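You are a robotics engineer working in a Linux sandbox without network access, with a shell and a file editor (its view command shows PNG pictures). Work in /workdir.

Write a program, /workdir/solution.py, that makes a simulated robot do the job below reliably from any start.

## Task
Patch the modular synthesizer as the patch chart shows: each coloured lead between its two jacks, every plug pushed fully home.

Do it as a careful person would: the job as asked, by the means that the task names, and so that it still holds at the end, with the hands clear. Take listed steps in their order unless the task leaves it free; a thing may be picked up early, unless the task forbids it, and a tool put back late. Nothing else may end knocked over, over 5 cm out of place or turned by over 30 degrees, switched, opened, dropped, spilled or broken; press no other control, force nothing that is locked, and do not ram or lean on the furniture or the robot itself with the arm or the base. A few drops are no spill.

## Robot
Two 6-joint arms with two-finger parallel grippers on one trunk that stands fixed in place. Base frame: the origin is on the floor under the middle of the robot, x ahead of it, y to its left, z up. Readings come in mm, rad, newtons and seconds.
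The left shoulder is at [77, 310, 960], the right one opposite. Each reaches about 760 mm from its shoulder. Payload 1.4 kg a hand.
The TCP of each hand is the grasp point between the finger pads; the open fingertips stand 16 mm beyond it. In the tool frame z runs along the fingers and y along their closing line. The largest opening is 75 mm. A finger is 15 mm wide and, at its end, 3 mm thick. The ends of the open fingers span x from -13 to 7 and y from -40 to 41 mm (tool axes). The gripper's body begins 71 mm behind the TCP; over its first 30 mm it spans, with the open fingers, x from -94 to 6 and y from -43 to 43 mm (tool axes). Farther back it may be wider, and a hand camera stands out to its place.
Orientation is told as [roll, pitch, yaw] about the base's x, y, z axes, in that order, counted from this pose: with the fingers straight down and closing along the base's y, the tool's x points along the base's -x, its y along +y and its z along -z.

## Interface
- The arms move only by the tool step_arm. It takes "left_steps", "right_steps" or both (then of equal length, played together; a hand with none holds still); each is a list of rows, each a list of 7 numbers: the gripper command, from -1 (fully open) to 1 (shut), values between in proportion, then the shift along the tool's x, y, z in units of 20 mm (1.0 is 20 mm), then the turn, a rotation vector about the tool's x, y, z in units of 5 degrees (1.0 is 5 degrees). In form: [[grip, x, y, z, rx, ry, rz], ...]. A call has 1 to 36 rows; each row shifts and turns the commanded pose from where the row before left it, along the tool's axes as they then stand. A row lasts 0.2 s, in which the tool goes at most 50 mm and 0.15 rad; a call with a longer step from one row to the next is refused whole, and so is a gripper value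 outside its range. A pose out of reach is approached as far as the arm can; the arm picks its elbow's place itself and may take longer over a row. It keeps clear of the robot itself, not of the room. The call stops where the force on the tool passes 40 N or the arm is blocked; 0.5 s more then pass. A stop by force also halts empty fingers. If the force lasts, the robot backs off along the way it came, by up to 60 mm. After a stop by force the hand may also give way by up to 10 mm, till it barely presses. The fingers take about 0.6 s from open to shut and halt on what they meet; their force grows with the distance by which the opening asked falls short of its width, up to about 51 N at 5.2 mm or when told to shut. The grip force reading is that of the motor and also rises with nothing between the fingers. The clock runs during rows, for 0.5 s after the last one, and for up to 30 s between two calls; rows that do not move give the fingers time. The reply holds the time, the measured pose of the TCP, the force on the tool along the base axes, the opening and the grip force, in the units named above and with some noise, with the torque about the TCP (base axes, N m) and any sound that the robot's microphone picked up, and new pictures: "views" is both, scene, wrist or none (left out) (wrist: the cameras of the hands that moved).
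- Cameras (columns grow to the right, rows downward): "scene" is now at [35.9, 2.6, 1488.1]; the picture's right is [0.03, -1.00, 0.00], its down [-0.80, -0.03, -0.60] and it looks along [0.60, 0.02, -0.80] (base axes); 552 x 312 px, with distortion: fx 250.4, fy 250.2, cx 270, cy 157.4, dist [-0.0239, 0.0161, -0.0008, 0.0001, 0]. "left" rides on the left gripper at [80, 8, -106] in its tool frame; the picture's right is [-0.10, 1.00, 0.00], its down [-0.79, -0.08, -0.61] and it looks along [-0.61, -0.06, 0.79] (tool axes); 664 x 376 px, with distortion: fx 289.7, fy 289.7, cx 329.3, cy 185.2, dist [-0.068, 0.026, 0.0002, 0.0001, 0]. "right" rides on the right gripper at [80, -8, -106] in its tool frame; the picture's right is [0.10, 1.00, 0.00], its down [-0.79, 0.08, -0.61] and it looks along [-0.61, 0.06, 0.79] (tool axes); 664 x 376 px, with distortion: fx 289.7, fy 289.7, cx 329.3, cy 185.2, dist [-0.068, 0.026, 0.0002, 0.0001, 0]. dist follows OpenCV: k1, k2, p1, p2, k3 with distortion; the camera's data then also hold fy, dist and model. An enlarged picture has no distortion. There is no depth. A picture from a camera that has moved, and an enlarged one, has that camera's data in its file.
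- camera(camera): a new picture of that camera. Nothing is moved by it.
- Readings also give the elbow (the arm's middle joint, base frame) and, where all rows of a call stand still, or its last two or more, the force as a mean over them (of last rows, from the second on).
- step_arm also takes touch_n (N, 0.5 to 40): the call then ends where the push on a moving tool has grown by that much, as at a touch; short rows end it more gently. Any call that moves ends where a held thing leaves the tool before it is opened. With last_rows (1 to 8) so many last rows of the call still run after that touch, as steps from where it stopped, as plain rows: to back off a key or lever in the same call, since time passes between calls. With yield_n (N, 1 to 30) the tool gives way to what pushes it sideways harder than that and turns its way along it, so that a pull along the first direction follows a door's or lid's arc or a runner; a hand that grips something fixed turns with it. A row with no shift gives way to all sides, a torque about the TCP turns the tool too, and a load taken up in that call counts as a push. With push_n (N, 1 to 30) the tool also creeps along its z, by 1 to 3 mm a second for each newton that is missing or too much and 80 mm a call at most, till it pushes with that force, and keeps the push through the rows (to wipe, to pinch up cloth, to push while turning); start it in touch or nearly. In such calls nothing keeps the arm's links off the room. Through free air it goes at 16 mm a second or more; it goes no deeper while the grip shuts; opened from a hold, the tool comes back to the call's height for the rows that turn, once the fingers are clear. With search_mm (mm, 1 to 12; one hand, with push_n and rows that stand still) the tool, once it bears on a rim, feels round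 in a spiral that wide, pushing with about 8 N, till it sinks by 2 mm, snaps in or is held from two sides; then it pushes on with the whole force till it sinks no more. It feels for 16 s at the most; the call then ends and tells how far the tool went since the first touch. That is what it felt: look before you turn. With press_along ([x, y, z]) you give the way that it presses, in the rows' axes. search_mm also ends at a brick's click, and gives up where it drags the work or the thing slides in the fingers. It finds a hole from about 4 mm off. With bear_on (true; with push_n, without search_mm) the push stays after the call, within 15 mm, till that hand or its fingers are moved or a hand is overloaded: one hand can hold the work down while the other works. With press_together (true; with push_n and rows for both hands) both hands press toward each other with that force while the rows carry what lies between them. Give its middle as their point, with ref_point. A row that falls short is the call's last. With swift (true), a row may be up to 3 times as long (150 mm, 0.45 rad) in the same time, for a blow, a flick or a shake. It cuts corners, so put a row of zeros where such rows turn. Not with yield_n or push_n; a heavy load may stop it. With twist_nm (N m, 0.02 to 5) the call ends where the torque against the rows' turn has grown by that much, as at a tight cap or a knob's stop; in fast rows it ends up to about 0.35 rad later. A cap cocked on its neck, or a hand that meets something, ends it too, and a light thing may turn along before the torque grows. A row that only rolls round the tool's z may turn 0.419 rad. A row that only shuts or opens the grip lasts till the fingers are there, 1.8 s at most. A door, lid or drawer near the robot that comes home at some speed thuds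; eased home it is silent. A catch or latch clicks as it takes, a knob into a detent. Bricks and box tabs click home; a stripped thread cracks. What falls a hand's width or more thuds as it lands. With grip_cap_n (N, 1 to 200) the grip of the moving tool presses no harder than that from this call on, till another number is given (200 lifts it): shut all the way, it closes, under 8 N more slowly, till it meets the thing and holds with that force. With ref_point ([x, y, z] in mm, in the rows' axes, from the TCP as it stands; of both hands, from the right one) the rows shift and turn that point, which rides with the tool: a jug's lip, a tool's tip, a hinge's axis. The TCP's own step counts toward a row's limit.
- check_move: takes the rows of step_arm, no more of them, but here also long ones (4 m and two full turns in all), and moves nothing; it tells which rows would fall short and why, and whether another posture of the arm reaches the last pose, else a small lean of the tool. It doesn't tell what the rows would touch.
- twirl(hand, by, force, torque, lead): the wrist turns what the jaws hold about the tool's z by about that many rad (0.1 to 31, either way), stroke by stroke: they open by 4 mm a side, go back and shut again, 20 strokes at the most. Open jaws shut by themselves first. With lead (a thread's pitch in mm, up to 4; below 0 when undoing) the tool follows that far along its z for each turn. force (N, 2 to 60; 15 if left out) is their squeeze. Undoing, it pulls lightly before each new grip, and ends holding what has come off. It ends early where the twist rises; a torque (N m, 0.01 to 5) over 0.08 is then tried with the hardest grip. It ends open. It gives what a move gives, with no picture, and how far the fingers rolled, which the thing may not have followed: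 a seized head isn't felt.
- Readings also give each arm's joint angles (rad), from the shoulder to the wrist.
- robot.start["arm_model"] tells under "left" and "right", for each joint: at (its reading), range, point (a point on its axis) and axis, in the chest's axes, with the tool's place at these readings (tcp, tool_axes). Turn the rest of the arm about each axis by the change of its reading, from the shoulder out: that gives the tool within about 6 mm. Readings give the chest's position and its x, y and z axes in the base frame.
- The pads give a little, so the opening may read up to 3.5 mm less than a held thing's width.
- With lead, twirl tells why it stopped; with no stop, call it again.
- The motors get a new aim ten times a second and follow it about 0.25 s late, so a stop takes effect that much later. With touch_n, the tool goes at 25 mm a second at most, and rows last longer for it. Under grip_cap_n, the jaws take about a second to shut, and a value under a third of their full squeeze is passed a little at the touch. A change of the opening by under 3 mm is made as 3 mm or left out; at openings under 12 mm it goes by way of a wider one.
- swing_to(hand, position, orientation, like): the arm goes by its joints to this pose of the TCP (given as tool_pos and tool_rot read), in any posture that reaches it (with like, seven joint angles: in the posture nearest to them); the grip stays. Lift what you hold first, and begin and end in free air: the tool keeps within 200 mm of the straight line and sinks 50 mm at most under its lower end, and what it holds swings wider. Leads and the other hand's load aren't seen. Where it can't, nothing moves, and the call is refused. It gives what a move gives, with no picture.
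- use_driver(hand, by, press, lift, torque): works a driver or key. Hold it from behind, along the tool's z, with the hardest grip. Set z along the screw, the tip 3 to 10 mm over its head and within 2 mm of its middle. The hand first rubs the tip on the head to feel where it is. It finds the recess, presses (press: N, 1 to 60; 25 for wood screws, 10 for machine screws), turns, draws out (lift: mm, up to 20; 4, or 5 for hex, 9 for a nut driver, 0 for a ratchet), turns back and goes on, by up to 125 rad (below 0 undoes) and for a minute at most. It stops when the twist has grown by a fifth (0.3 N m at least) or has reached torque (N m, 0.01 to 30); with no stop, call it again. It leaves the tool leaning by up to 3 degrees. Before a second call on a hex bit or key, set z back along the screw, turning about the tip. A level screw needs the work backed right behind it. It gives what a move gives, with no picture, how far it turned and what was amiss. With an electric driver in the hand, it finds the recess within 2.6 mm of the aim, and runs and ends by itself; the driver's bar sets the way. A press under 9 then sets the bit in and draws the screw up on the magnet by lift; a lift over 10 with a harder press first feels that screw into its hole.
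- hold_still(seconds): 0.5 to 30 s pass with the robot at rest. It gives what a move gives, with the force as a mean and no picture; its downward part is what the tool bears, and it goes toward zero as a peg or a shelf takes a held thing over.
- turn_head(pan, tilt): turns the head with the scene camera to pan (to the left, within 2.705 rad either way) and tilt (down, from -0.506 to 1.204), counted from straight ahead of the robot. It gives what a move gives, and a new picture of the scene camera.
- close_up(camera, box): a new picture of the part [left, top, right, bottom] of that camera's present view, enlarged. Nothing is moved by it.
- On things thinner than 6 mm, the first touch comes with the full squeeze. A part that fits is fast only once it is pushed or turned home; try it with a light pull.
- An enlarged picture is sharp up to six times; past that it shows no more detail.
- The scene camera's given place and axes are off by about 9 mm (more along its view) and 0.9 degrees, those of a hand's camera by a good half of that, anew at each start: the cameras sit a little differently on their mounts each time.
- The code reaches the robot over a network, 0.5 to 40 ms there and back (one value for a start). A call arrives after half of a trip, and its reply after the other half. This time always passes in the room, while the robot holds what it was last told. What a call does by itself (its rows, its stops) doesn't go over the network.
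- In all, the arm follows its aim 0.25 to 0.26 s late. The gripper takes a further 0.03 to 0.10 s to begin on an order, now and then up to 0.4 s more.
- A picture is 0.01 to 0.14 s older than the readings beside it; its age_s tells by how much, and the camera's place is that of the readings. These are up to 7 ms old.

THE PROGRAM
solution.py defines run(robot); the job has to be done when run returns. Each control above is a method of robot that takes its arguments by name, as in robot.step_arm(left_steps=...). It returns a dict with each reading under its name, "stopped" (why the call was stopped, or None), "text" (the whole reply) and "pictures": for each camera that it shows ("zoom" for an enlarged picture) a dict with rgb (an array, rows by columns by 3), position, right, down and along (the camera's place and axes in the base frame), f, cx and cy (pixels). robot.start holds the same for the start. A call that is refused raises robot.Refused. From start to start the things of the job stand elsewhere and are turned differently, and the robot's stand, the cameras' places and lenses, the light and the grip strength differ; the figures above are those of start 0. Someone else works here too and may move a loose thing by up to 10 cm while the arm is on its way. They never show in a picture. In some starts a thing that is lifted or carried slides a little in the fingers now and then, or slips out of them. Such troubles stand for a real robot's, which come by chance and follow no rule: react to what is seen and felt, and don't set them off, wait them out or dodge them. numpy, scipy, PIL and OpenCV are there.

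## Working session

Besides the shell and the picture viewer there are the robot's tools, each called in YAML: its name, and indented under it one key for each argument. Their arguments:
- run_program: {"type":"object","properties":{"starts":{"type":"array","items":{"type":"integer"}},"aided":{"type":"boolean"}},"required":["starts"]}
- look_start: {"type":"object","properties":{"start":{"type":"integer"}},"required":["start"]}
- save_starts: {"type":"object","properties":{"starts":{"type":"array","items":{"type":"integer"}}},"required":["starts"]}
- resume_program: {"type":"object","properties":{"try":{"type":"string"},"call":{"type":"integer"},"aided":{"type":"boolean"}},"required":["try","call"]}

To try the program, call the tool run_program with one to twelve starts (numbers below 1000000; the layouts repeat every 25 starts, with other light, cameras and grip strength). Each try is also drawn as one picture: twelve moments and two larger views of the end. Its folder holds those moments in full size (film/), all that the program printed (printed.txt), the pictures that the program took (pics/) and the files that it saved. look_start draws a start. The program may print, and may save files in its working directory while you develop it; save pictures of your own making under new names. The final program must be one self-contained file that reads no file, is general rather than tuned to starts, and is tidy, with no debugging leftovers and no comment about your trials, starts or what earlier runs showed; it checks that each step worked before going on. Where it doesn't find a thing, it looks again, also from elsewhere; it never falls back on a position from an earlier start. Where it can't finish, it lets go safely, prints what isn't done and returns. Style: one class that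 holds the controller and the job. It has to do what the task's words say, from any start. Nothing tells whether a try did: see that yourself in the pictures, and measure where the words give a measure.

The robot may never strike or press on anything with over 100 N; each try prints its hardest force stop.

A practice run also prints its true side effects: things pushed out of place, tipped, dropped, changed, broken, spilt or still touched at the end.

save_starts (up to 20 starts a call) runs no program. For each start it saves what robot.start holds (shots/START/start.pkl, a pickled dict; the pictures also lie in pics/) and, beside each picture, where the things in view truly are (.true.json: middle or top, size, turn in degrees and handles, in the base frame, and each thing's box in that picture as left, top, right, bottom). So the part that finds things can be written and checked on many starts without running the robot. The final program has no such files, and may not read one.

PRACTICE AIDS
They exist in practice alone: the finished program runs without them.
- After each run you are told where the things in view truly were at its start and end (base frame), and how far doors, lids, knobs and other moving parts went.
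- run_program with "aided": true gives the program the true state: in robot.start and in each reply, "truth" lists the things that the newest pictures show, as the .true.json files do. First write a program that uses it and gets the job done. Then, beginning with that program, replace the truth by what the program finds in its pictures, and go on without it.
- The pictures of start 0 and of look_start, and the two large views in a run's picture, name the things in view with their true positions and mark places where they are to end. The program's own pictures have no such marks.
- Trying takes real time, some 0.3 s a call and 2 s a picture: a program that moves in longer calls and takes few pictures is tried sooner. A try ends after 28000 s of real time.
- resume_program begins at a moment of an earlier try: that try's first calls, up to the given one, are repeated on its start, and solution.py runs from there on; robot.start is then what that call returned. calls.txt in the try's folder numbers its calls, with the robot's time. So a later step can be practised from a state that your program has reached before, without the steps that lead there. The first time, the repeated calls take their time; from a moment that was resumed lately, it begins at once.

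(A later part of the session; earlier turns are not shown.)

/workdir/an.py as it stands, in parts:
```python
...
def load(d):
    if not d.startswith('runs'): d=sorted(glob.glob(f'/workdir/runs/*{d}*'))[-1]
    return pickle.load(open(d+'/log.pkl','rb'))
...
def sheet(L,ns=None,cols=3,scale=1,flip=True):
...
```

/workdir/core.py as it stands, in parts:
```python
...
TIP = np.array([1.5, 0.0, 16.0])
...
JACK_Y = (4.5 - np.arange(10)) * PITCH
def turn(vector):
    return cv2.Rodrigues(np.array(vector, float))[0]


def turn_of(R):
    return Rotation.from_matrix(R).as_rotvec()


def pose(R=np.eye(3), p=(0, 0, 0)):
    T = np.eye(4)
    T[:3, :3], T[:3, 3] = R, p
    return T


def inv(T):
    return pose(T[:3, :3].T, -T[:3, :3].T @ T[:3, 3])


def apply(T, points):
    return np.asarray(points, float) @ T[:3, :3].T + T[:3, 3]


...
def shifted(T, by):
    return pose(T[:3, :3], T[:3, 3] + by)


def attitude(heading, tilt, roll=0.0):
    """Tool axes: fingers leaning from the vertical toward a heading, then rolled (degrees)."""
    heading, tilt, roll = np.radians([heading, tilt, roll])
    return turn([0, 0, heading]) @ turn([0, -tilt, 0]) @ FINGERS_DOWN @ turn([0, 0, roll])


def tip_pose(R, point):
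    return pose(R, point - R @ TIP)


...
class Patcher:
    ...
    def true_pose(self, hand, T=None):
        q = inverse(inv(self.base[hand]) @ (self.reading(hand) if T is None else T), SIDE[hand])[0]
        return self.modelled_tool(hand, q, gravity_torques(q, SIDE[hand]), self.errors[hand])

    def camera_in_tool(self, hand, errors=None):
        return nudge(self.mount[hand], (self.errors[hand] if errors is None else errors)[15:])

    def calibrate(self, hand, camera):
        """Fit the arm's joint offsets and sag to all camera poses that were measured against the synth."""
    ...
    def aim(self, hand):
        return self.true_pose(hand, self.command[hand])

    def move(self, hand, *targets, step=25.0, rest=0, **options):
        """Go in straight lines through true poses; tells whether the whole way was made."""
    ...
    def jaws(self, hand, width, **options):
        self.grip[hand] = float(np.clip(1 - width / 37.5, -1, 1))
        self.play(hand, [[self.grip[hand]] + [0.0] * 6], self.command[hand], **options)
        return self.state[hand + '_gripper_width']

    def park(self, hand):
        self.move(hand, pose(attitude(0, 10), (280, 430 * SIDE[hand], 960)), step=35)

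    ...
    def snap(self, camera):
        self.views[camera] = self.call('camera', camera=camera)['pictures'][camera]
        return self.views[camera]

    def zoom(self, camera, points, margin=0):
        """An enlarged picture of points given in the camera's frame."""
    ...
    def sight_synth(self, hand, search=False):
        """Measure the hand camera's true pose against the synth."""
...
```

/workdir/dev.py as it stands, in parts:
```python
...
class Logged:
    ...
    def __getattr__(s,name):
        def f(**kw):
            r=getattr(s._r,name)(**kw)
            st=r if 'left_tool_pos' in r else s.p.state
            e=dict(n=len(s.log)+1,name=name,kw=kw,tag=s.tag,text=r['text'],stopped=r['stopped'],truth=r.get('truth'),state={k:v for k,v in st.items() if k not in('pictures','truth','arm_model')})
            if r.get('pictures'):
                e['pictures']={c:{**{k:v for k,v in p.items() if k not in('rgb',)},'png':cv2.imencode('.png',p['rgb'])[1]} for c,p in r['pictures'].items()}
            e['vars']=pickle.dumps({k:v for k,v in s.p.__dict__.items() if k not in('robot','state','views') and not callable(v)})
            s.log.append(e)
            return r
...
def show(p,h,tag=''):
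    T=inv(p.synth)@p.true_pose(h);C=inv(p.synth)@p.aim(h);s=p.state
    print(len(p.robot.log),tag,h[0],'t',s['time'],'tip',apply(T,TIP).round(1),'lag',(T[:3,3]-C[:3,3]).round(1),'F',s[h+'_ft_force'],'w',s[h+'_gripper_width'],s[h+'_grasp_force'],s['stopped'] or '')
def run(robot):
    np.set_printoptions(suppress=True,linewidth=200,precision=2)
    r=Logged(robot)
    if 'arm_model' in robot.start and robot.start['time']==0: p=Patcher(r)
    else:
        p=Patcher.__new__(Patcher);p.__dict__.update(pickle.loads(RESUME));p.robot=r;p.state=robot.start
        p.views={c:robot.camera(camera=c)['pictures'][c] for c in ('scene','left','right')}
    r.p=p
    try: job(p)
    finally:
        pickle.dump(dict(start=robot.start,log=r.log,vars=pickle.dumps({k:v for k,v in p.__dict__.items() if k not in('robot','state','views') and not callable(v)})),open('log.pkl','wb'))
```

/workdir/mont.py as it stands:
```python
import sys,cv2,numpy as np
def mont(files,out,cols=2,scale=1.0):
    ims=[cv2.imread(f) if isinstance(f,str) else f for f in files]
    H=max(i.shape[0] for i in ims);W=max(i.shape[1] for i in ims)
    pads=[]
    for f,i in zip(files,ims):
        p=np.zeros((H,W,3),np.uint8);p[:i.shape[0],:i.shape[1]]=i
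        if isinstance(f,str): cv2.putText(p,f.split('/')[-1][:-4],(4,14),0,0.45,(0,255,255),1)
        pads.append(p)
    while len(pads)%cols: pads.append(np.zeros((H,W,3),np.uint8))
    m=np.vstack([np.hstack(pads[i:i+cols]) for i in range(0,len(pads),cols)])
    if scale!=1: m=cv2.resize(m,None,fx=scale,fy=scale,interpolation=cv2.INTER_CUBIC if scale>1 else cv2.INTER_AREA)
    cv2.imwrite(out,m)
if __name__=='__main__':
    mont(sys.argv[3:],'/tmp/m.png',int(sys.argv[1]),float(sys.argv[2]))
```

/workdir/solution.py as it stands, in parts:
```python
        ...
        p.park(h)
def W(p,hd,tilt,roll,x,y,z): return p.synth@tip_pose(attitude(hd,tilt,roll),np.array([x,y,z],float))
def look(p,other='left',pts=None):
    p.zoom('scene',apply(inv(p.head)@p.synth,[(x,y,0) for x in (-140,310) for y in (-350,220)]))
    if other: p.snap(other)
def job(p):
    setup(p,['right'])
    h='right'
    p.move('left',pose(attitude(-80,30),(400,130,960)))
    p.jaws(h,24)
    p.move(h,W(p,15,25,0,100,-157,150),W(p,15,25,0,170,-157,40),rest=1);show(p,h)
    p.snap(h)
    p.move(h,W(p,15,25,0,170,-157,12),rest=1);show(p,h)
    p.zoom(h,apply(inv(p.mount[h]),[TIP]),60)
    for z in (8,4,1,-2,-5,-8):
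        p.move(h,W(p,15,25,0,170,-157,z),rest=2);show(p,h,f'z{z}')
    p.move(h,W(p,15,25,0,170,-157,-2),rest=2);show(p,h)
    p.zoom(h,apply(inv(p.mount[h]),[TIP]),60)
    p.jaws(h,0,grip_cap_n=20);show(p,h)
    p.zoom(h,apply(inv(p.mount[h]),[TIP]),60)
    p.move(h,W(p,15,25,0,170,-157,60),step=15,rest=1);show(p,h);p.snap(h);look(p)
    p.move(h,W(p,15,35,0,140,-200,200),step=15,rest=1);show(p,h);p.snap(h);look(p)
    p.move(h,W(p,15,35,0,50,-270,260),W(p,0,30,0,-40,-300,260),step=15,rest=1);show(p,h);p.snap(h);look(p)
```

```bash
cd /workdir && cat > /tmp/a.py <<'E'
exec(open('an.py').read())
L=load('008')
for e in L['log']:
    if 'pictures' in e: print(e['n'],e['name'],e['kw'].get('camera'),end='; ')
ns=[e['n'] for e in L['log'] if 'pictures' in e][-12:]
sheet(L,ns,3,0.9)
E
python3 /tmp/a.py; ls runs/008_start0; cat shots/0/pics/000_scene.true.json | head -c 3000
```

```text
3 turn_head None; 4 close_up scene; 6 close_up right; 9 camera right; 11 camera right; 13 camera right; 15 camera right; 20 camera right; 22 close_up right; 30 close_up right; 32 close_up right; 34 camera right; 35 close_up scene; 36 camera left; 38 camera right; 39 close_up scene; 40 camera left; 42 camera right; 43 close_up scene; 44 camera left; calls.txt
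film
film.png
log.pkl
pics
printed.txt
solution.py
{"time_s": 0.0, "things": [{"name": "red patch lead", "centre": [625.0, 25.0, 752.0], "corners": [[687.0, 47.0, 755.0], [578.0, 42.0, 751.0], [580.0, 10.0, 751.0], [687.0, 3.0, 755.0]], "top_z": 755.0, "box": [261, 139, 275, 161]}, {"name": "patch plug", "centre": [710.0, 47.0, 755.0], "size": [12.0, 12.0, 51.0], "yaw": -90.0, "tilt": 90, "foot_top_z": [749.0, 761.0], "box": [262, 130, 265, 140]}, {"name": "patch plug", "centre": [710.0, 3.0, 755.0], "size": [12.0, 12.0, 51.0], "yaw": -90.0, "tilt": 90, "foot_top_z": [749.0, 761.0], "box": [272, 130, 276, 140]}, {"name": "yellow patch lead", "centre": [625.0, 115.0, 752.0], "corners": [[687.0, 137.0, 755.0], [579.0, 131.0, 751.0], [576.0, 102.0, 751.0], [687.0, 93.0, 755.0]], "top_z": 755.0, "box": [237, 139, 252, 160]}, {"name": "patch plug", "centre": [710.0, 137.0, 755.0], "size": [12.0, 12.0, 51.0], "yaw": -90.0, "tilt": 90, "foot_top_z": [749.0, 761.0], "box": [239, 130, 243, 139]}, {"name": "patch plug", "centre": [710.0, 93.0, 755.0], "size": [12.0, 12.0, 51.0], "yaw": -90.0, "tilt": 90, "foot_top_z": [749.0, 761.0], "box": [250, 130, 253, 139]}, {"name": "green patch lead", "centre": [625.0, -155.0, 752.0], "corners": [[687.0, -133.0, 755.0], [579.0, -139.0, 751.0], [582.0, -175.0, 751.0], [687.0, -177.0, 755.0]], "top_z": 755.0, "box": [308, 140, 322, 162]}, {"name": "patch plug", "centre": [710.0, -133.0, 755.0], "size": [12.0, 12.0, 51.0], "yaw": -90.0, "tilt": 90, "foot_top_z": [749.0, 761.0], "box": [306, 131, 311, 140]}, {"name": "patch plug", "centre": [710.0, -177.0, 755.0], "size": [12.0, 12.0, 51.0], "yaw": -90.0, "tilt": 90, "foot_top_z": [749.0, 761.0], "box": [318, 131, 321, 141]}, {"name": "blue patch lead", "centre": [625.0, -65.0, 752.0], "corners":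 [[687.0, -43.0, 755.0], [578.0, -54.0, 751.0], [579.0, -81.0, 751.0], [687.0, -87.0, 755.0]], "top_z": 755.0, "box": [285, 140, 299, 161]}, {"name": "patch plug", "centre": [710.0, -43.0, 755.0], "size": [12.0, 12.0, 51.0], "yaw": -90.0, "tilt": 90, "foot_top_z": [749.0, 761.0], "box": [284, 131, 287, 140]}, {"name": "patch plug", "centre": [710.0, -87.0, 755.0], "size": [12.0, 12.0, 51.0], "yaw": -90.0, "tilt": 90, "foot_top_z": [749.0, 761.0], "box": [296, 131, 299, 140]}, {"name": "modular synthesizer", "centre": [492.0, -20.0, 791.0], "size": [354.0, 87.0, 85.0], "yaw": -90.0, "tilt": 0, "foot_top_z": [749.0, 834.0], "box": [224, 160, 337, 194]}, {"name": "synthesizer work board", "centre": [535.0, -20.0, 744.0], "size": [420.0, 440.0, 9.0], "yaw": -90.0, "tilt": 0, "foot_top_z": [740.0, 749.0], "box": [212, 128, 348, 235]}]}
```

View /tmp/m.png

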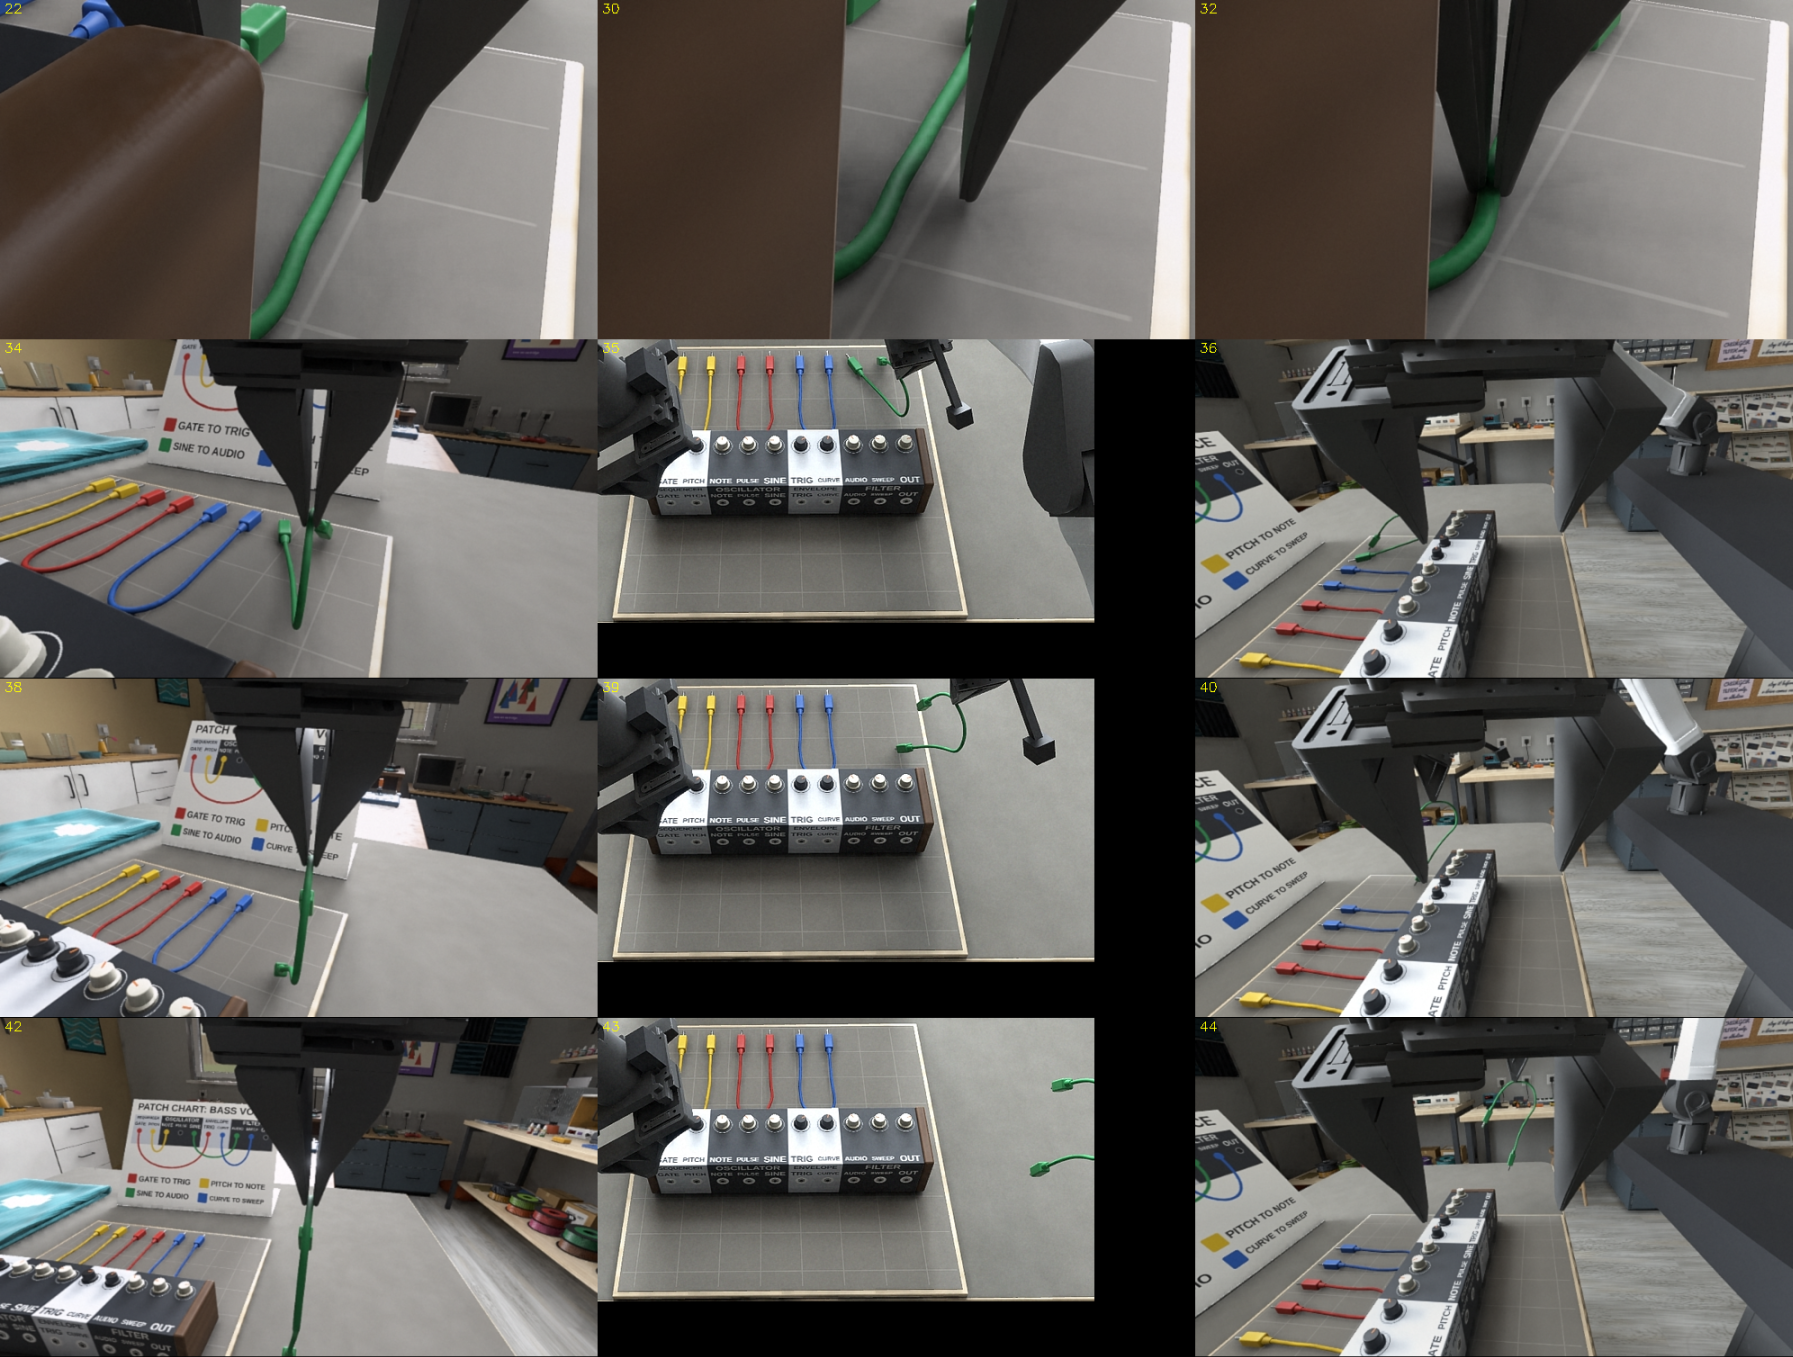

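```bash
cd /workdir && ls -l --time-style=full-iso runs/*/solution.py runs/*/film.png runs/*/log.pkl | awk '{print $7,$9}'; cat runs/008_start0/calls.txt | cut -c1-110 | head -50; cat runs/008_start0/printed.txt
```

```text
00:00:00.000000000 runs/003_start0/film.png
23:08:56.243124287 runs/003_start0/solution.py
00:00:00.000000000 runs/004_start0/film.png
23:15:50.932849002 runs/004_start0/log.pkl
23:13:39.308168590 runs/004_start0/solution.py
00:00:00.000000000 runs/005_start0/film.png
23:19:24.120857994 runs/005_start0/log.pkl
23:17:42.083270226 runs/005_start0/solution.py
00:00:00.000000000 runs/006_start0/film.png
23:30:14.932885444 runs/006_start0/log.pkl
23:26:29.999362241 runs/006_start0/solution.py
00:00:00.000000000 runs/006_start3/film.png
23:30:13.324885376 runs/006_start3/log.pkl
23:26:28.664297696 runs/006_start3/solution.py
00:00:00.000000000 runs/006_start8/film.png
23:30:09.572885218 runs/006_start8/log.pkl
23:26:29.502413536 runs/006_start8/solution.py
00:00:00.000000000 runs/007_start1/film.png
23:45:40.741550426 runs/007_start1/log.pkl
23:44:32.716147810 runs/007_start1/solution.py
00:00:00.000000000 runs/007_start10/film.png
23:45:43.342984096 runs/007_start10/log.pkl
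23:44:32.321097097 runs/007_start10/solution.py
00:00:00.000000000 runs/007_start15/film.png
23:46:15.928630213 runs/007_start15/log.pkl
23:45:19.137430773 runs/007_start15/solution.py
00:00:00.000000000 runs/007_start21/film.png
23:45:46.588754338 runs/007_start21/log.pkl
23:44:32.216320552 runs/007_start21/solution.py
00:00:00.000000000 runs/007_start23/film.png
23:46:22.465938469 runs/007_start23/log.pkl
23:45:20.140801121 runs/007_start23/solution.py
00:00:00.000000000 runs/007_start6/film.png
23:45:45.045259664 runs/007_start6/log.pkl
23:44:32.787041131 runs/007_start6/solution.py
00:00:00.000000000 runs/008_start0/film.png
23:51:38.729964829 runs/008_start0/log.pkl
23:48:05.245585893 runs/008_start0/solution.py
1 1.0 s step_arm
2 3.1 s step_arm
3 4.2 s turn_head
4 4.4 s close_up
5 7.3 s step_arm
6 7.4 s close_up
7 8.6 s step_arm
8 10.1 s step_arm
9 10.2 s camera
10 12.1 s step_arm
11 12.1 s camera
12 14.6 s step_arm
13 14.6 s camera
14 16.6 s step_arm
15 16.6 s camera
16 19.3 s step_arm
17 22.7 s step_arm
18 23.7 s step_arm
19 28.6 s step_arm
20 28.7 s camera
21 29.8 s step_arm
22 29.9 s close_up
23 31.0 s step_arm
24 32.2 s step_arm
25 33.3 s step_arm
26 34.5 s step_arm
27 35.6 s step_arm
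28 36.7 s step_arm
29 37.9 s step_arm
30 37.9 s close_up
31 39.8 s step_arm
32 39.8 s close_up
33 41.6 s step_arm
34 41.6 s camera
35 41.7 s close_up
36 41.7 s camera
37 44.5 s step_arm
38 44.5 s camera
39 44.6 s close_up
40 44.6 s camera
41 48.6 s step_arm
42 48.6 s camera
43 48.6 s close_up
44 48.7 s camera
True [449.68 -17.87 744.72] [0.   0.   0.45]
True
right [ 3.21 13.53 -3.2 ] [-3.33 -2.78 -0.98]
right [ 0.68 -1.34  1.91] [ 0.15  0.37 -0.03]
right [ 2.07 -0.53  1.34] [ 0.75 -0.1  -0.61]
right [ 0.21 -0.64 -0.43] [0.09 0.12 0.01]
[ 0.1  -0.87  0.22 -4.65 -0.73 -1.99] [-15.44   1.6   -2.42] [0.3  0.07 0.16]
19  r t 28.6 tip [ 163.3 -157.2   34.9] lag [-6.2  0.1 -4.9] F [9.7, 2.2, 0.4] w 23.9 0.1 
21  r t 29.8 tip [ 170.7 -155.7   15.6] lag [0.8 1.4 3.6] F [-8.5, -0.8, 1.6] w 23.9 0.1 
23 z8 r t 31.0 tip [ 171.8 -155.3   15.2] lag [1.7 1.7 7.2] F [-1.8, -0.5, 0.8] w 23.9 0.1 
24 z4 r t 32.2 tip [ 171.5 -155.5   11.3] lag [1.5 1.5 7.3] F [-1.7, 0.3, 0.5] w 23.9 0.1 
25 z1 r t 33.3 tip [ 171.  -156.1    6.9] lag [1.  1.  5.9] F [0.0, 0.4, 0.7] w 23.9 0.1 
26 z-2 r t 34.5 tip [ 171.4 -155.7    3.4] lag [1.4 1.4 5.4] F [-1.1, -0.1, 1.1] w 23.9 0.0 
27 z-5 r t 35.6 tip [ 172.  -156.2    1.6] lag [1.9 0.9 6.6] F [0.2, 0.5, 0.7] w 23.9 0.0 
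28 z-8 r t 36.7 tip [ 171.6 -156.1    0.4] lag [1.5 1.  8.4] F [-1.4, -0.6, 0.6] w 23.9 0.0 
29  r t 37.9 tip [ 171.7 -155.9    0.4] lag [1.6 1.2 2.4] F [-1.9, 0.6, -0.3] w 23.9 0.1 
31  r t 39.8 tip [ 170.9 -156.     0.6] lag [0.8 1.  2.6] F [8.8, 2.2, 0.0] w 1.5 51.1 
33  r t 41.6 tip [ 160.  -158.6   36.8] lag [ -9.2  -1.4 -22.9] F [11.6, 2.7, -1.9] w 2.8 21.8 
37  r t 44.5 tip [ 137.  -199.4  187. ] lag [ -2.6   0.7 -12.8] F [-4.3, -0.3, -3.6] w 2.8 21.1 
41  r t 48.6 tip [ -37.2 -299.6  258.9] lag [ 2.8  0.3 -1.2] F [6.1, -0.1, 2.6] w 2.8 21.1 
```

```bash
cd /workdir && cat > mk.py <<'E'
import sys,pickle,glob
# python3 mk.py exp.py [run call]
src=open('core.py').read()+open('dev.py').read()+open(sys.argv[1]).read()
if len(sys.argv)>2:
    d=sorted(glob.glob(f'runs/*{sys.argv[2]}*'))[-1];L=pickle.load(open(d+'/log.pkl','rb'));n=int(sys.argv[3])
    nxt=[e for e in L['log'] if e['n']==n+1]
    src+='\nRESUME=%r\nN0=%d\n'%((nxt[0] if nxt else L)['vars'],n)
else: src+='\nRESUME=None\nN0=0\n'
open('solution.py','w').write(src)
E
python3 - <<'E'
s=open('/workdir/dev.py').read()
s=s.replace("e=dict(n=len(s.log)+1,","e=dict(n=N0+len(s.log)+1,").replace("print(len(p.robot.log),","print(N0+len(p.robot.log),")
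s=s.replace("if 'arm_model' in robot.start and robot.start['time']==0: p=Patcher(r)","if RESUME is None: p=r.p=Patcher(r)")
s=s.replace("p.views={c:robot.camera(camera=c)['pictures'][c] for c in ('scene','left','right')}","r.p=p;p.views={c:r.camera(camera=c)['pictures'][c] for c in ('scene','left','right')}")
s+='''
def W(p,hd,tilt,roll,x,y,z): return p.synth@tip_pose(attitude(hd,tilt,roll),np.array([x,y,z],float))
def look(p,other=None):
    p.zoom('scene',apply(inv(p.head)@p.synth,[(x,y,0) for x in (-140,310) for y in (-380,220)]))
    if other: p.snap(other)
def tipzoom(p,h,m=60): return p.zoom(h,apply(inv(p.mount[h]),[TIP]),m)
def truth(p,colour):
    "plug frames (origin body centre of the 51 mm, x along pin) in the true synth frame"
    t=[e['truth'] for e in p.robot.log if e['truth']][-1]
    t=t['things'] if isinstance(t,dict) else t
    sy=[a for e in p.robot.log if e['truth'] for a in (e['truth']['things'] if isinstance(e['truth'],dict) else e['truth']) if a['name']=='modular synthesizer'][-1]
    R=turn([0,0,np.radians(sy['yaw']+90)]);S=pose(R,np.array(sy['centre'])+R@[-42,0,0]);S[2,3]=749
    lead=[a for a in t if a['name'].startswith(colour)]
    out=[]
    if lead:
        print(colour,apply(inv(S),lead[0]['corners']).round(0).tolist())
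        for c in (lead[0]['corners'][0],lead[0]['corners'][-1]):
            a=min((a for a in t if a['name']=='patch plug'),key=lambda a:np.linalg.norm(np.array(a['centre'])-c))
            m,c=apply(inv(S),[a['centre'],c]);d=m-c
            print('  plug',m,'dir',d/np.linalg.norm(d),'hd',np.degrees(np.arctan2(d[1],d[0])).round(),a['yaw'],a['tilt'],a['size'])
            out.append((m,d/np.linalg.norm(d)))
    return out
'''
open('/workdir/dev.py','w').write(s)
E
cat > e6.py <<'E'
def job(p):
    h='right'
    p.move('left',pose(attitude(-80,30),(330,200,960)))
    p.move(h,W(p,0,30,0,30,-310,175),step=15,rest=1);show(p,h);look(p,'left');truth(p,'green')
    p.move(h,W(p,0,30,0,10,-300,130),step=12,rest=1);show(p,h);look(p,'left');truth(p,'green')
    p.move(h,W(p,0,28,0,-40,-270,70),step=12,rest=1);show(p,h);look(p,'left');truth(p,'green')
    p.move(h,W(p,0,25,0,-55,-245,-3),step=12,rest=1);show(p,h);look(p,h);truth(p,'green')
    p.jaws(h,20);p.move(h,W(p,0,25,0,-55,-245,80),rest=1);p.snap(h)
    p.park(h);look(p);truth(p,'green')
E
python3 mk.py e6.py 008 44
```

```text
(no output)
```

resume_program:
  try: "008_start0"
  call: 44
  aided: true

```text
start 0: the program ran to its end; ended at 64 s after 21 calls; force stops 0; side effects: none; picture: runs/009_start0/film.png
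truly, at the start (base frame, mm): red patch lead middle [625.0, 25.0, 752.0]; patch plug middle [710.0, 47.0, 755.0], turned -90.0 degrees; patch plug middle [710.0, 3.0, 755.0], turned -90.0 degrees; yellow patch lead middle [625.0, 115.0, 752.0]; patch plug middle [710.0, 137.0, 755.0], turned -90.0 degrees; patch plug middle [710.0, 93.0, 755.0], turned -90.0 degrees; green patch lead middle [625.0, -155.0, 752.0]; patch plug middle [710.0, -133.0, 755.0], turned -90.0 degrees; patch plug middle [710.0, -177.0, 755.0], turned -90.0 degrees; blue patch lead middle [625.0, -65.0, 752.0]; patch plug middle [710.0, -43.0, 755.0], turned -90.0 degrees; patch plug middle [710.0, -87.0, 755.0], turned -90.0 degrees; modular synthesizer middle [492.0, -20.0, 791.0], turned -90.0 degrees; synthesizer work board middle [535.0, -20.0, 744.0], turned -90.0 degrees
truly, at the end (base frame, mm): red patch lead middle [625.0, 25.0, 752.0]; patch plug middle [710.0, 47.0, 755.0], turned -90.0 degrees; patch plug middle [710.0, 3.0, 755.0], turned -90.0 degrees; yellow patch lead middle [625.0, 115.0, 752.0]; patch plug middle [710.0, 137.0, 755.0], turned -90.0 degrees; patch plug middle [711.0, 93.0, 755.0], turned -90.0 degrees; green patch lead middle [406.0, -288.0, 745.0]; patch plug middle [493.0, -277.0, 748.0], turned 104.0 degrees; patch plug middle [482.0, -302.0, 746.0], turned 68.0 degrees; blue patch lead middle [625.0, -65.0, 752.0]; patch plug middle [710.0, -43.0, 755.0], turned -90.0 degrees; patch plug middle [710.0, -87.0, 755.0], turned -90.0 degrees; modular synthesizer middle [492.0, -20.0, 791.0], turned -90.0 degrees; synthesizer work board middle [535.0, -20.0, 744.0], turned -90.0 degrees
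49  r t 52.6 tip [  26.7 -308.5  174.6] lag [-3.1  1.4 -0.3] F [0.6, 1.8, 0.1] w 2.8 21.3 
green [[73.0, -307.0, 125.0], [-34.0, -310.0, 141.0], [-34.0, -310.0, 141.0], [73.0, -307.0, 125.0]]
  plug [  84. -308.  104.] dir [ 0.46 -0.04 -0.89] hd -5.0 2.0 29 [12.0, 12.0, 51.0]
  plug [  84. -308.  104.] dir [ 0.46 -0.04 -0.89] hd -5.0 2.0 29 [12.0, 12.0, 51.0]
52  r t 54.4 tip [   7.8 -300.8  128.8] lag [-2.  -0.9 -1.1] F [2.8, -0.3, -0.2] w 2.9 21.7 
green [[56.0, -308.0, 80.0], [-48.0, -317.0, 113.0], [-49.0, -323.0, 95.0], [56.0, -308.0, 80.0]]
  plug [  68. -311.   61.] dir [ 0.53 -0.13 -0.84] hd -14.0 17.0 32 [12.0, 12.0, 51.0]
  plug [  68. -311.   61.] dir [ 0.53 -0.13 -0.84] hd -14.0 17.0 32 [12.0, 12.0, 51.0]
55  r t 56.7 tip [ -42.  -271.3   69.2] lag [-1.9 -1.4 -0.7] F [1.8, -0.5, 0.8] w 2.9 21.5 
green [[-83.0, -274.0, 47.0], [-84.0, -274.0, 43.0], [28.0, -274.0, 2.0], [28.0, -274.0, 2.0]]
  plug [  28. -285.   10.] dir [ 0.94 -0.09 -0.31] hd -6.0 2.0 44 [12.0, 12.0, 51.0]
  plug [  28. -285.   10.] dir [ 0.   -0.81  0.59] hd -90.0 2.0 44 [12.0, 12.0, 51.0]
58  r t 58.9 tip [ -56.3 -246.5   -1.5] lag [-1.2 -1.5  1.5] F [-0.2, -1.2, 1.7] w 2.9 21.5 
green [[20.0, -262.0, -4.0], [-93.0, -257.0, -2.0], [-85.0, -288.0, -6.0], [20.0, -262.0, -4.0]]
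  plug [  32. -282.   -3.] dir [ 0.51 -0.86  0.04] hd -59.0 68.0 90 [12.0, 12.0, 51.0]
  plug [  32. -282.   -3.] dir [ 0.51 -0.86  0.04] hd -59.0 68.0 90 [12.0, 12.0, 51.0]
green [[20.0, -262.0, -4.0], [-92.0, -257.0, -6.0], [-85.0, -288.0, -7.0], [20.0, -262.0, -4.0]]
  plug [  32. -282.   -3.] dir [ 0.51 -0.86  0.04] hd -59.0 68.0 89 [12.0, 12.0, 51.0]
  plug [  32. -282.   -3.] dir [ 0.51 -0.86  0.04] hd -59.0 68.0 89 [12.0, 12.0, 51.0]
```

```bash
cd /workdir && cat > sh.py <<'E'
exec(open('an.py').read())
# python3 sh.py run cols scale [ns...]
L=load(sys.argv[1]);ns=[int(a) for a in sys.argv[4:]] or None
sheet(L,ns,int(sys.argv[2]),float(sys.argv[3]))
E
python3 sh.py 009 3 0.8 50 51 53 54 56 57 59 60 63 65
```

```text
(no output)
```

View /tmp/m.png

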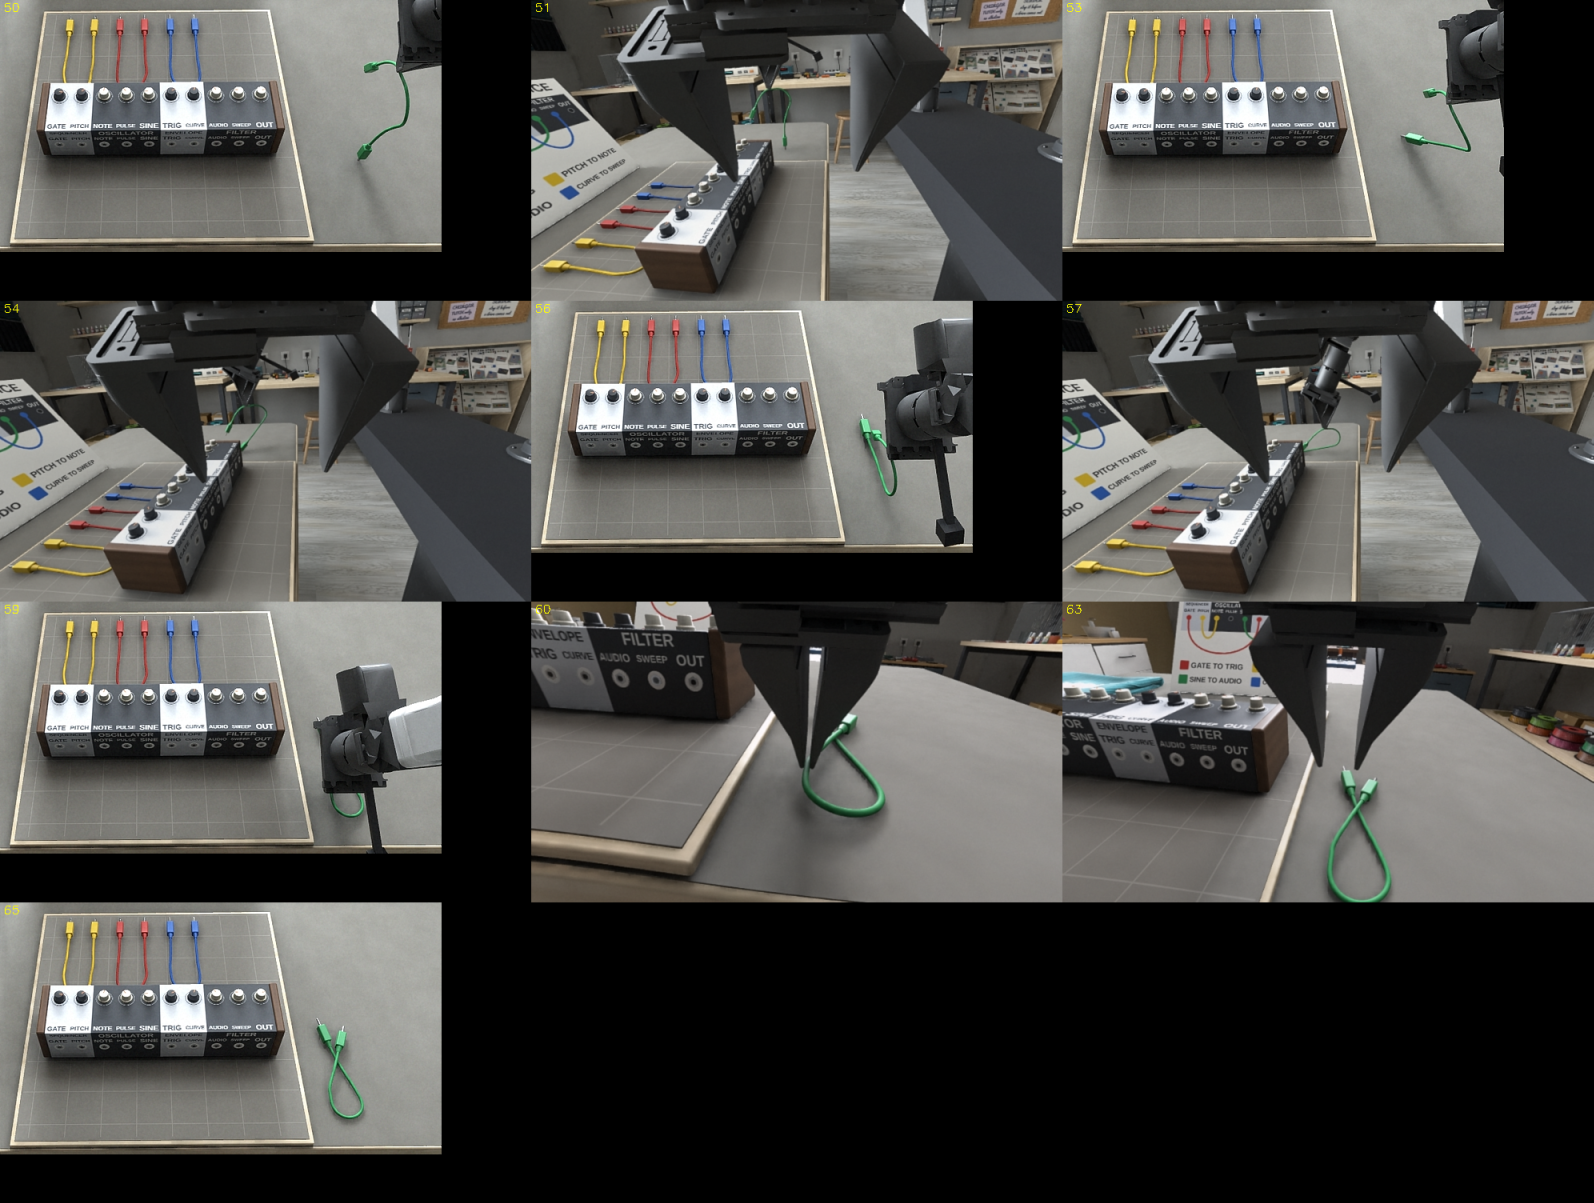

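```bash
cd /workdir && python3 - <<'E'
s=open('/workdir/dev.py').read()
i=s.index('def truth(p,colour)')
s=s[:i]+'''def truths(p):
    out=[e['truth'] for e in p.robot.log if e['truth']]
    return [t['things'] if isinstance(t,dict) else t for t in out]
def true_synth(p):
    sy=[a for t in truths(p) for a in t if a['name']=='modular synthesizer'][-1]
    R=turn([0,0,np.radians(sy['yaw']+90)]);S=pose(R,np.array(sy['centre'])+R@[-42,0,0]);S[2,3]=749
    return S
def truth(p,colour):
    t=truths(p)[-1];S=true_synth(p)
    lead=[a for a in t if a['name'].startswith(colour)]
    out=[]
    if lead:
        C=apply(inv(S),lead[0]['corners']);print(colour,C.round(0).tolist())
        for a in t:
            m=apply(inv(S),a['centre'])
            if a['name']=='patch plug' and m[0]<200 or a['name']=='patch plug' and np.linalg.norm(C-m,axis=1).min()<30:
                print('  plug',m,'hd',(a['yaw'])%180-90,'tilt',a['tilt']);out.append((m,a['yaw']%180-90))
    return out
def settle(p,h,T,n=4,tol=.7):
    for i in range(n):
        err=T[:3,3]-p.true_pose(h)[:3,3]
        if np.linalg.norm(err)<tol: break
        p.move(h,shifted(p.aim(h),err*.8))
def fix(p,h):
    C=p.sight_synth(h)
    if C is None: print('no synth');return
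    D=inv(p.true_pose(h))@C@inv(p.camera_in_tool(h));print('fix',D[:3,3],np.degrees(turn_of(D[:3,:3])))
    p.calibrate(h,C)
    D=inv(p.true_pose(h))@C@inv(p.camera_in_tool(h));print(' left',D[:3,3],np.degrees(turn_of(D[:3,:3])))
'''
open('/workdir/dev.py','w').write(s)
E
cat > e7.py <<'E'
def job(p):
    h='right'
    p.move('left',pose(attitude(-80,30),(330,200,960)))
    p.move(h,W(p,0,30,0,10,-270,150),W(p,0,30,0,0,-280,110),W(p,0,28,0,-40,-300,60),W(p,0,25,0,-55,-310,-9),step=15,rest=1);show(p,h)
    p.jaws(h,20);p.move(h,W(p,0,25,0,-55,-310,80));p.park(h);look(p);pl=truth(p,'green')
    m,hd=max(pl,key=lambda a:a[0][1])
    d=np.array([np.cos(np.radians(hd)),np.sin(np.radians(hd)),0])
    g=m+d*(25.5-14-19)
    p.jaws(h,28)
    p.move(h,W(p,hd,30,0,g[0],g[1],80),W(p,hd,30,0,g[0],g[1],25),rest=1);show(p,h);fix(p,h);tipzoom(p,h)
    z=m[2]-6+3.5
    p.move(h,W(p,hd,30,0,g[0],g[1],z+1),step=10,rest=1);show(p,h)
    settle(p,h,W(p,hd,30,0,g[0],g[1],z),3);show(p,h);tipzoom(p,h)
    p.jaws(h,0,grip_cap_n=200);show(p,h);tipzoom(p,h)
    y=JACK_Y[7]
    p.move(h,W(p,hd,30,0,g[0],g[1],40),step=10,rest=1);tipzoom(p,h);truth(p,'green')
    p.move(h,W(p,0,30,0,-60,-220,50),W(p,0,30,0,-65,y,27.5),step=15,rest=1);show(p,h);fix(p,h);tipzoom(p,h);look(p,'left');truth(p,'green')
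    for x in (-55,-48,-44,-40):
        T=W(p,0,30,0,x,y,27.5);err=T[:3,3]-p.true_pose(h)[:3,3]
        p.move(h,shifted(p.aim(h),err));show(p,h)
    tipzoom(p,h,40);truth(p,'green')
    p.zoom('left',apply(inv(p.true_pose('left')@p.camera_in_tool('left'))@p.synth,[(-20,y,30)]),50)
E
python3 mk.py e7.py 008 44
```

```text
(no output)
```

resume_program:
  try: "008_start0"
  call: 44
  aided: true

```text
start 0: the program ran to its end; ended at 78 s after 33 calls; force stops 0; side effects: patch green b is still touched; picture: runs/010_start0/film.png
truly, at the start (base frame, mm): red patch lead middle [625.0, 25.0, 752.0]; patch plug middle [710.0, 47.0, 755.0], turned -90.0 degrees; patch plug middle [710.0, 3.0, 755.0], turned -90.0 degrees; yellow patch lead middle [625.0, 115.0, 752.0]; patch plug middle [710.0, 137.0, 755.0], turned -90.0 degrees; patch plug middle [710.0, 93.0, 755.0], turned -90.0 degrees; green patch lead middle [625.0, -155.0, 752.0]; patch plug middle [710.0, -133.0, 755.0], turned -90.0 degrees; patch plug middle [710.0, -177.0, 755.0], turned -90.0 degrees; blue patch lead middle [625.0, -65.0, 752.0]; patch plug middle [710.0, -43.0, 755.0], turned -90.0 degrees; patch plug middle [710.0, -87.0, 755.0], turned -90.0 degrees; modular synthesizer middle [492.0, -20.0, 791.0], turned -90.0 degrees; synthesizer work board middle [535.0, -20.0, 744.0], turned -90.0 degrees
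truly, at the end (base frame, mm): red patch lead middle [625.0, 25.0, 752.0]; patch plug middle [710.0, 47.0, 755.0], turned -90.0 degrees; patch plug middle [710.0, 3.0, 755.0], turned -90.0 degrees; yellow patch lead middle [625.0, 115.0, 752.0]; patch plug middle [710.0, 137.0, 755.0], turned -90.0 degrees; patch plug middle [711.0, 93.0, 755.0], turned -90.0 degrees; green patch lead middle [339.0, -150.0, 759.0]; patch plug middle [353.0, -255.0, 748.0], turned -169.0 degrees; patch plug middle [419.0, -101.0, 779.0], turned -90.0 degrees; blue patch lead middle [625.0, -65.0, 752.0]; patch plug middle [710.0, -43.0, 755.0], turned -90.0 degrees; patch plug middle [710.0, -87.0, 755.0], turned -90.0 degrees; modular synthesizer middle [492.0, -20.0, 791.0], turned -90.0 degrees; synthesizer work board middle [535.0, -20.0, 744.0], turned -90.0 degrees
49  r t 55.4 tip [ -50.3 -310.4   -4. ] lag [ 4.5 -0.3  4.9] F [0.8, 1.5, 3.6] w 2.9 21.8 
green [[-90.0, -297.0, -6.0], [-93.0, -316.0, -6.0], [14.0, -342.0, -3.0], [18.0, -297.0, -1.0]]
  plug [  35. -353.   -3.] hd -28.0 tilt 90
  plug [  40. -292.   -2.] hd 14.0 tilt 87
55  r t 63.8 tip [  34.4 -294.8   28.4] lag [ 1.6 -0.9  3.3] F [0.6, -0.5, 0.0] w 27.9 0.0 
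no synth
59  r t 65.5 tip [  33.  -294.8   -1.6] lag [ 0.3 -0.9  1.9] F [0.1, -0.2, 1.7] w 27.9 0.2 
61  r t 67.0 tip [  32.9 -294.4   -4.8] lag [ 0.9 -1.9  2.4] F [0.3, -0.4, 0.6] w 27.9 0.1 
63  r t 68.0 tip [  33.2 -293.7   -4.9] lag [ 1.1 -1.2  2.3] F [0.6, 0.0, 0.6] w 11.1 51.8 
green [[-83.0, -290.0, 9.0], [-91.0, -311.0, 10.0], [15.0, -340.0, 1.0], [16.0, -299.0, 39.0]]
  plug [  35. -353.   -2.] hd -33.0 tilt 84
  plug [  39. -294.   38.] hd 14.0 tilt 88
67  r t 74.4 tip [-64.3 -84.7  28.8] lag [ 0.7 -2.2  1.3] F [-2.4, -2.6, 0.5] w 11.1 51.0 
fix [ 0.08 -0.29  0.19] [ 0.01 -0.2   0.1 ]
 left [ 0.06 -0.21  0.15] [ 0.   -0.15  0.08]
green [[-165.0, -123.0, -1.0], [-167.0, -138.0, 3.0], [-101.0, -213.0, 2.0], [-78.0, -84.0, 31.0]]
  plug [ -92. -234.   -1.] hd -67.0 tilt 82
  plug [-55. -84.  31.] hd 0.0 tilt 88
72  r t 75.5 tip [-55.7 -81.   26.5] lag [-0.  -0.8  0.3] F [-3.4, -2.1, 0.7] w 11.1 50.7 
73  r t 76.2 tip [-48.8 -81.1  28. ] lag [-0.9  0.6  0.7] F [-5.5, -2.0, 1.0] w 11.1 50.7 
74  r t 76.9 tip [-44.4 -82.4  27.3] lag [-1.5  0.7  0.5] F [-1.3, -0.1, -0.7] w 11.1 50.5 
75  r t 77.7 tip [-39.8 -83.   26.9] lag [-1.3  0.3 -0.1] F [-5.9, -2.7, 1.4] w 11.1 51.0 
green [[-145.0, -112.0, 2.0], [-149.0, -126.0, 4.0], [-102.0, -213.0, 2.0], [-55.0, -81.0, 30.0]]
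  plug [ -97. -235.   -1.] hd -79.0 tilt 82
  plug [-31. -81.  29.] hd 0.0 tilt 89
```

```bash
cd /workdir && cat runs/010*/printed.txt | head -20; python3 sh.py 010 3 0.9
```

```text
49  r t 55.4 tip [ -50.3 -310.4   -4. ] lag [ 4.5 -0.3  4.9] F [0.8, 1.5, 3.6] w 2.9 21.8 
green [[-90.0, -297.0, -6.0], [-93.0, -316.0, -6.0], [14.0, -342.0, -3.0], [18.0, -297.0, -1.0]]
  plug [  35. -353.   -3.] hd -28.0 tilt 90
  plug [  40. -292.   -2.] hd 14.0 tilt 87
55  r t 63.8 tip [  34.4 -294.8   28.4] lag [ 1.6 -0.9  3.3] F [0.6, -0.5, 0.0] w 27.9 0.0 
no synth
59  r t 65.5 tip [  33.  -294.8   -1.6] lag [ 0.3 -0.9  1.9] F [0.1, -0.2, 1.7] w 27.9 0.2 
61  r t 67.0 tip [  32.9 -294.4   -4.8] lag [ 0.9 -1.9  2.4] F [0.3, -0.4, 0.6] w 27.9 0.1 
63  r t 68.0 tip [  33.2 -293.7   -4.9] lag [ 1.1 -1.2  2.3] F [0.6, 0.0, 0.6] w 11.1 51.8 
green [[-83.0, -290.0, 9.0], [-91.0, -311.0, 10.0], [15.0, -340.0, 1.0], [16.0, -299.0, 39.0]]
  plug [  35. -353.   -2.] hd -33.0 tilt 84
  plug [  39. -294.   38.] hd 14.0 tilt 88
67  r t 74.4 tip [-64.3 -84.7  28.8] lag [ 0.7 -2.2  1.3] F [-2.4, -2.6, 0.5] w 11.1 51.0 
fix [ 0.08 -0.29  0.19] [ 0.01 -0.2   0.1 ]
 left [ 0.06 -0.21  0.15] [ 0.   -0.15  0.08]
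green [[-165.0, -123.0, -1.0], [-167.0, -138.0, 3.0], [-101.0, -213.0, 2.0], [-78.0, -84.0, 31.0]]
  plug [ -92. -234.   -1.] hd -67.0 tilt 82
  plug [-55. -84.  31.] hd 0.0 tilt 88
72  r t 75.5 tip [-55.7 -81.   26.5] lag [-0.  -0.8  0.3] F [-3.4, -2.1, 0.7] w 11.1 50.7 
73  r t 76.2 tip [-48.8 -81.1  28. ] lag [-0.9  0.6  0.7] F [-5.5, -2.0, 1.0] w 11.1 50.7 
```

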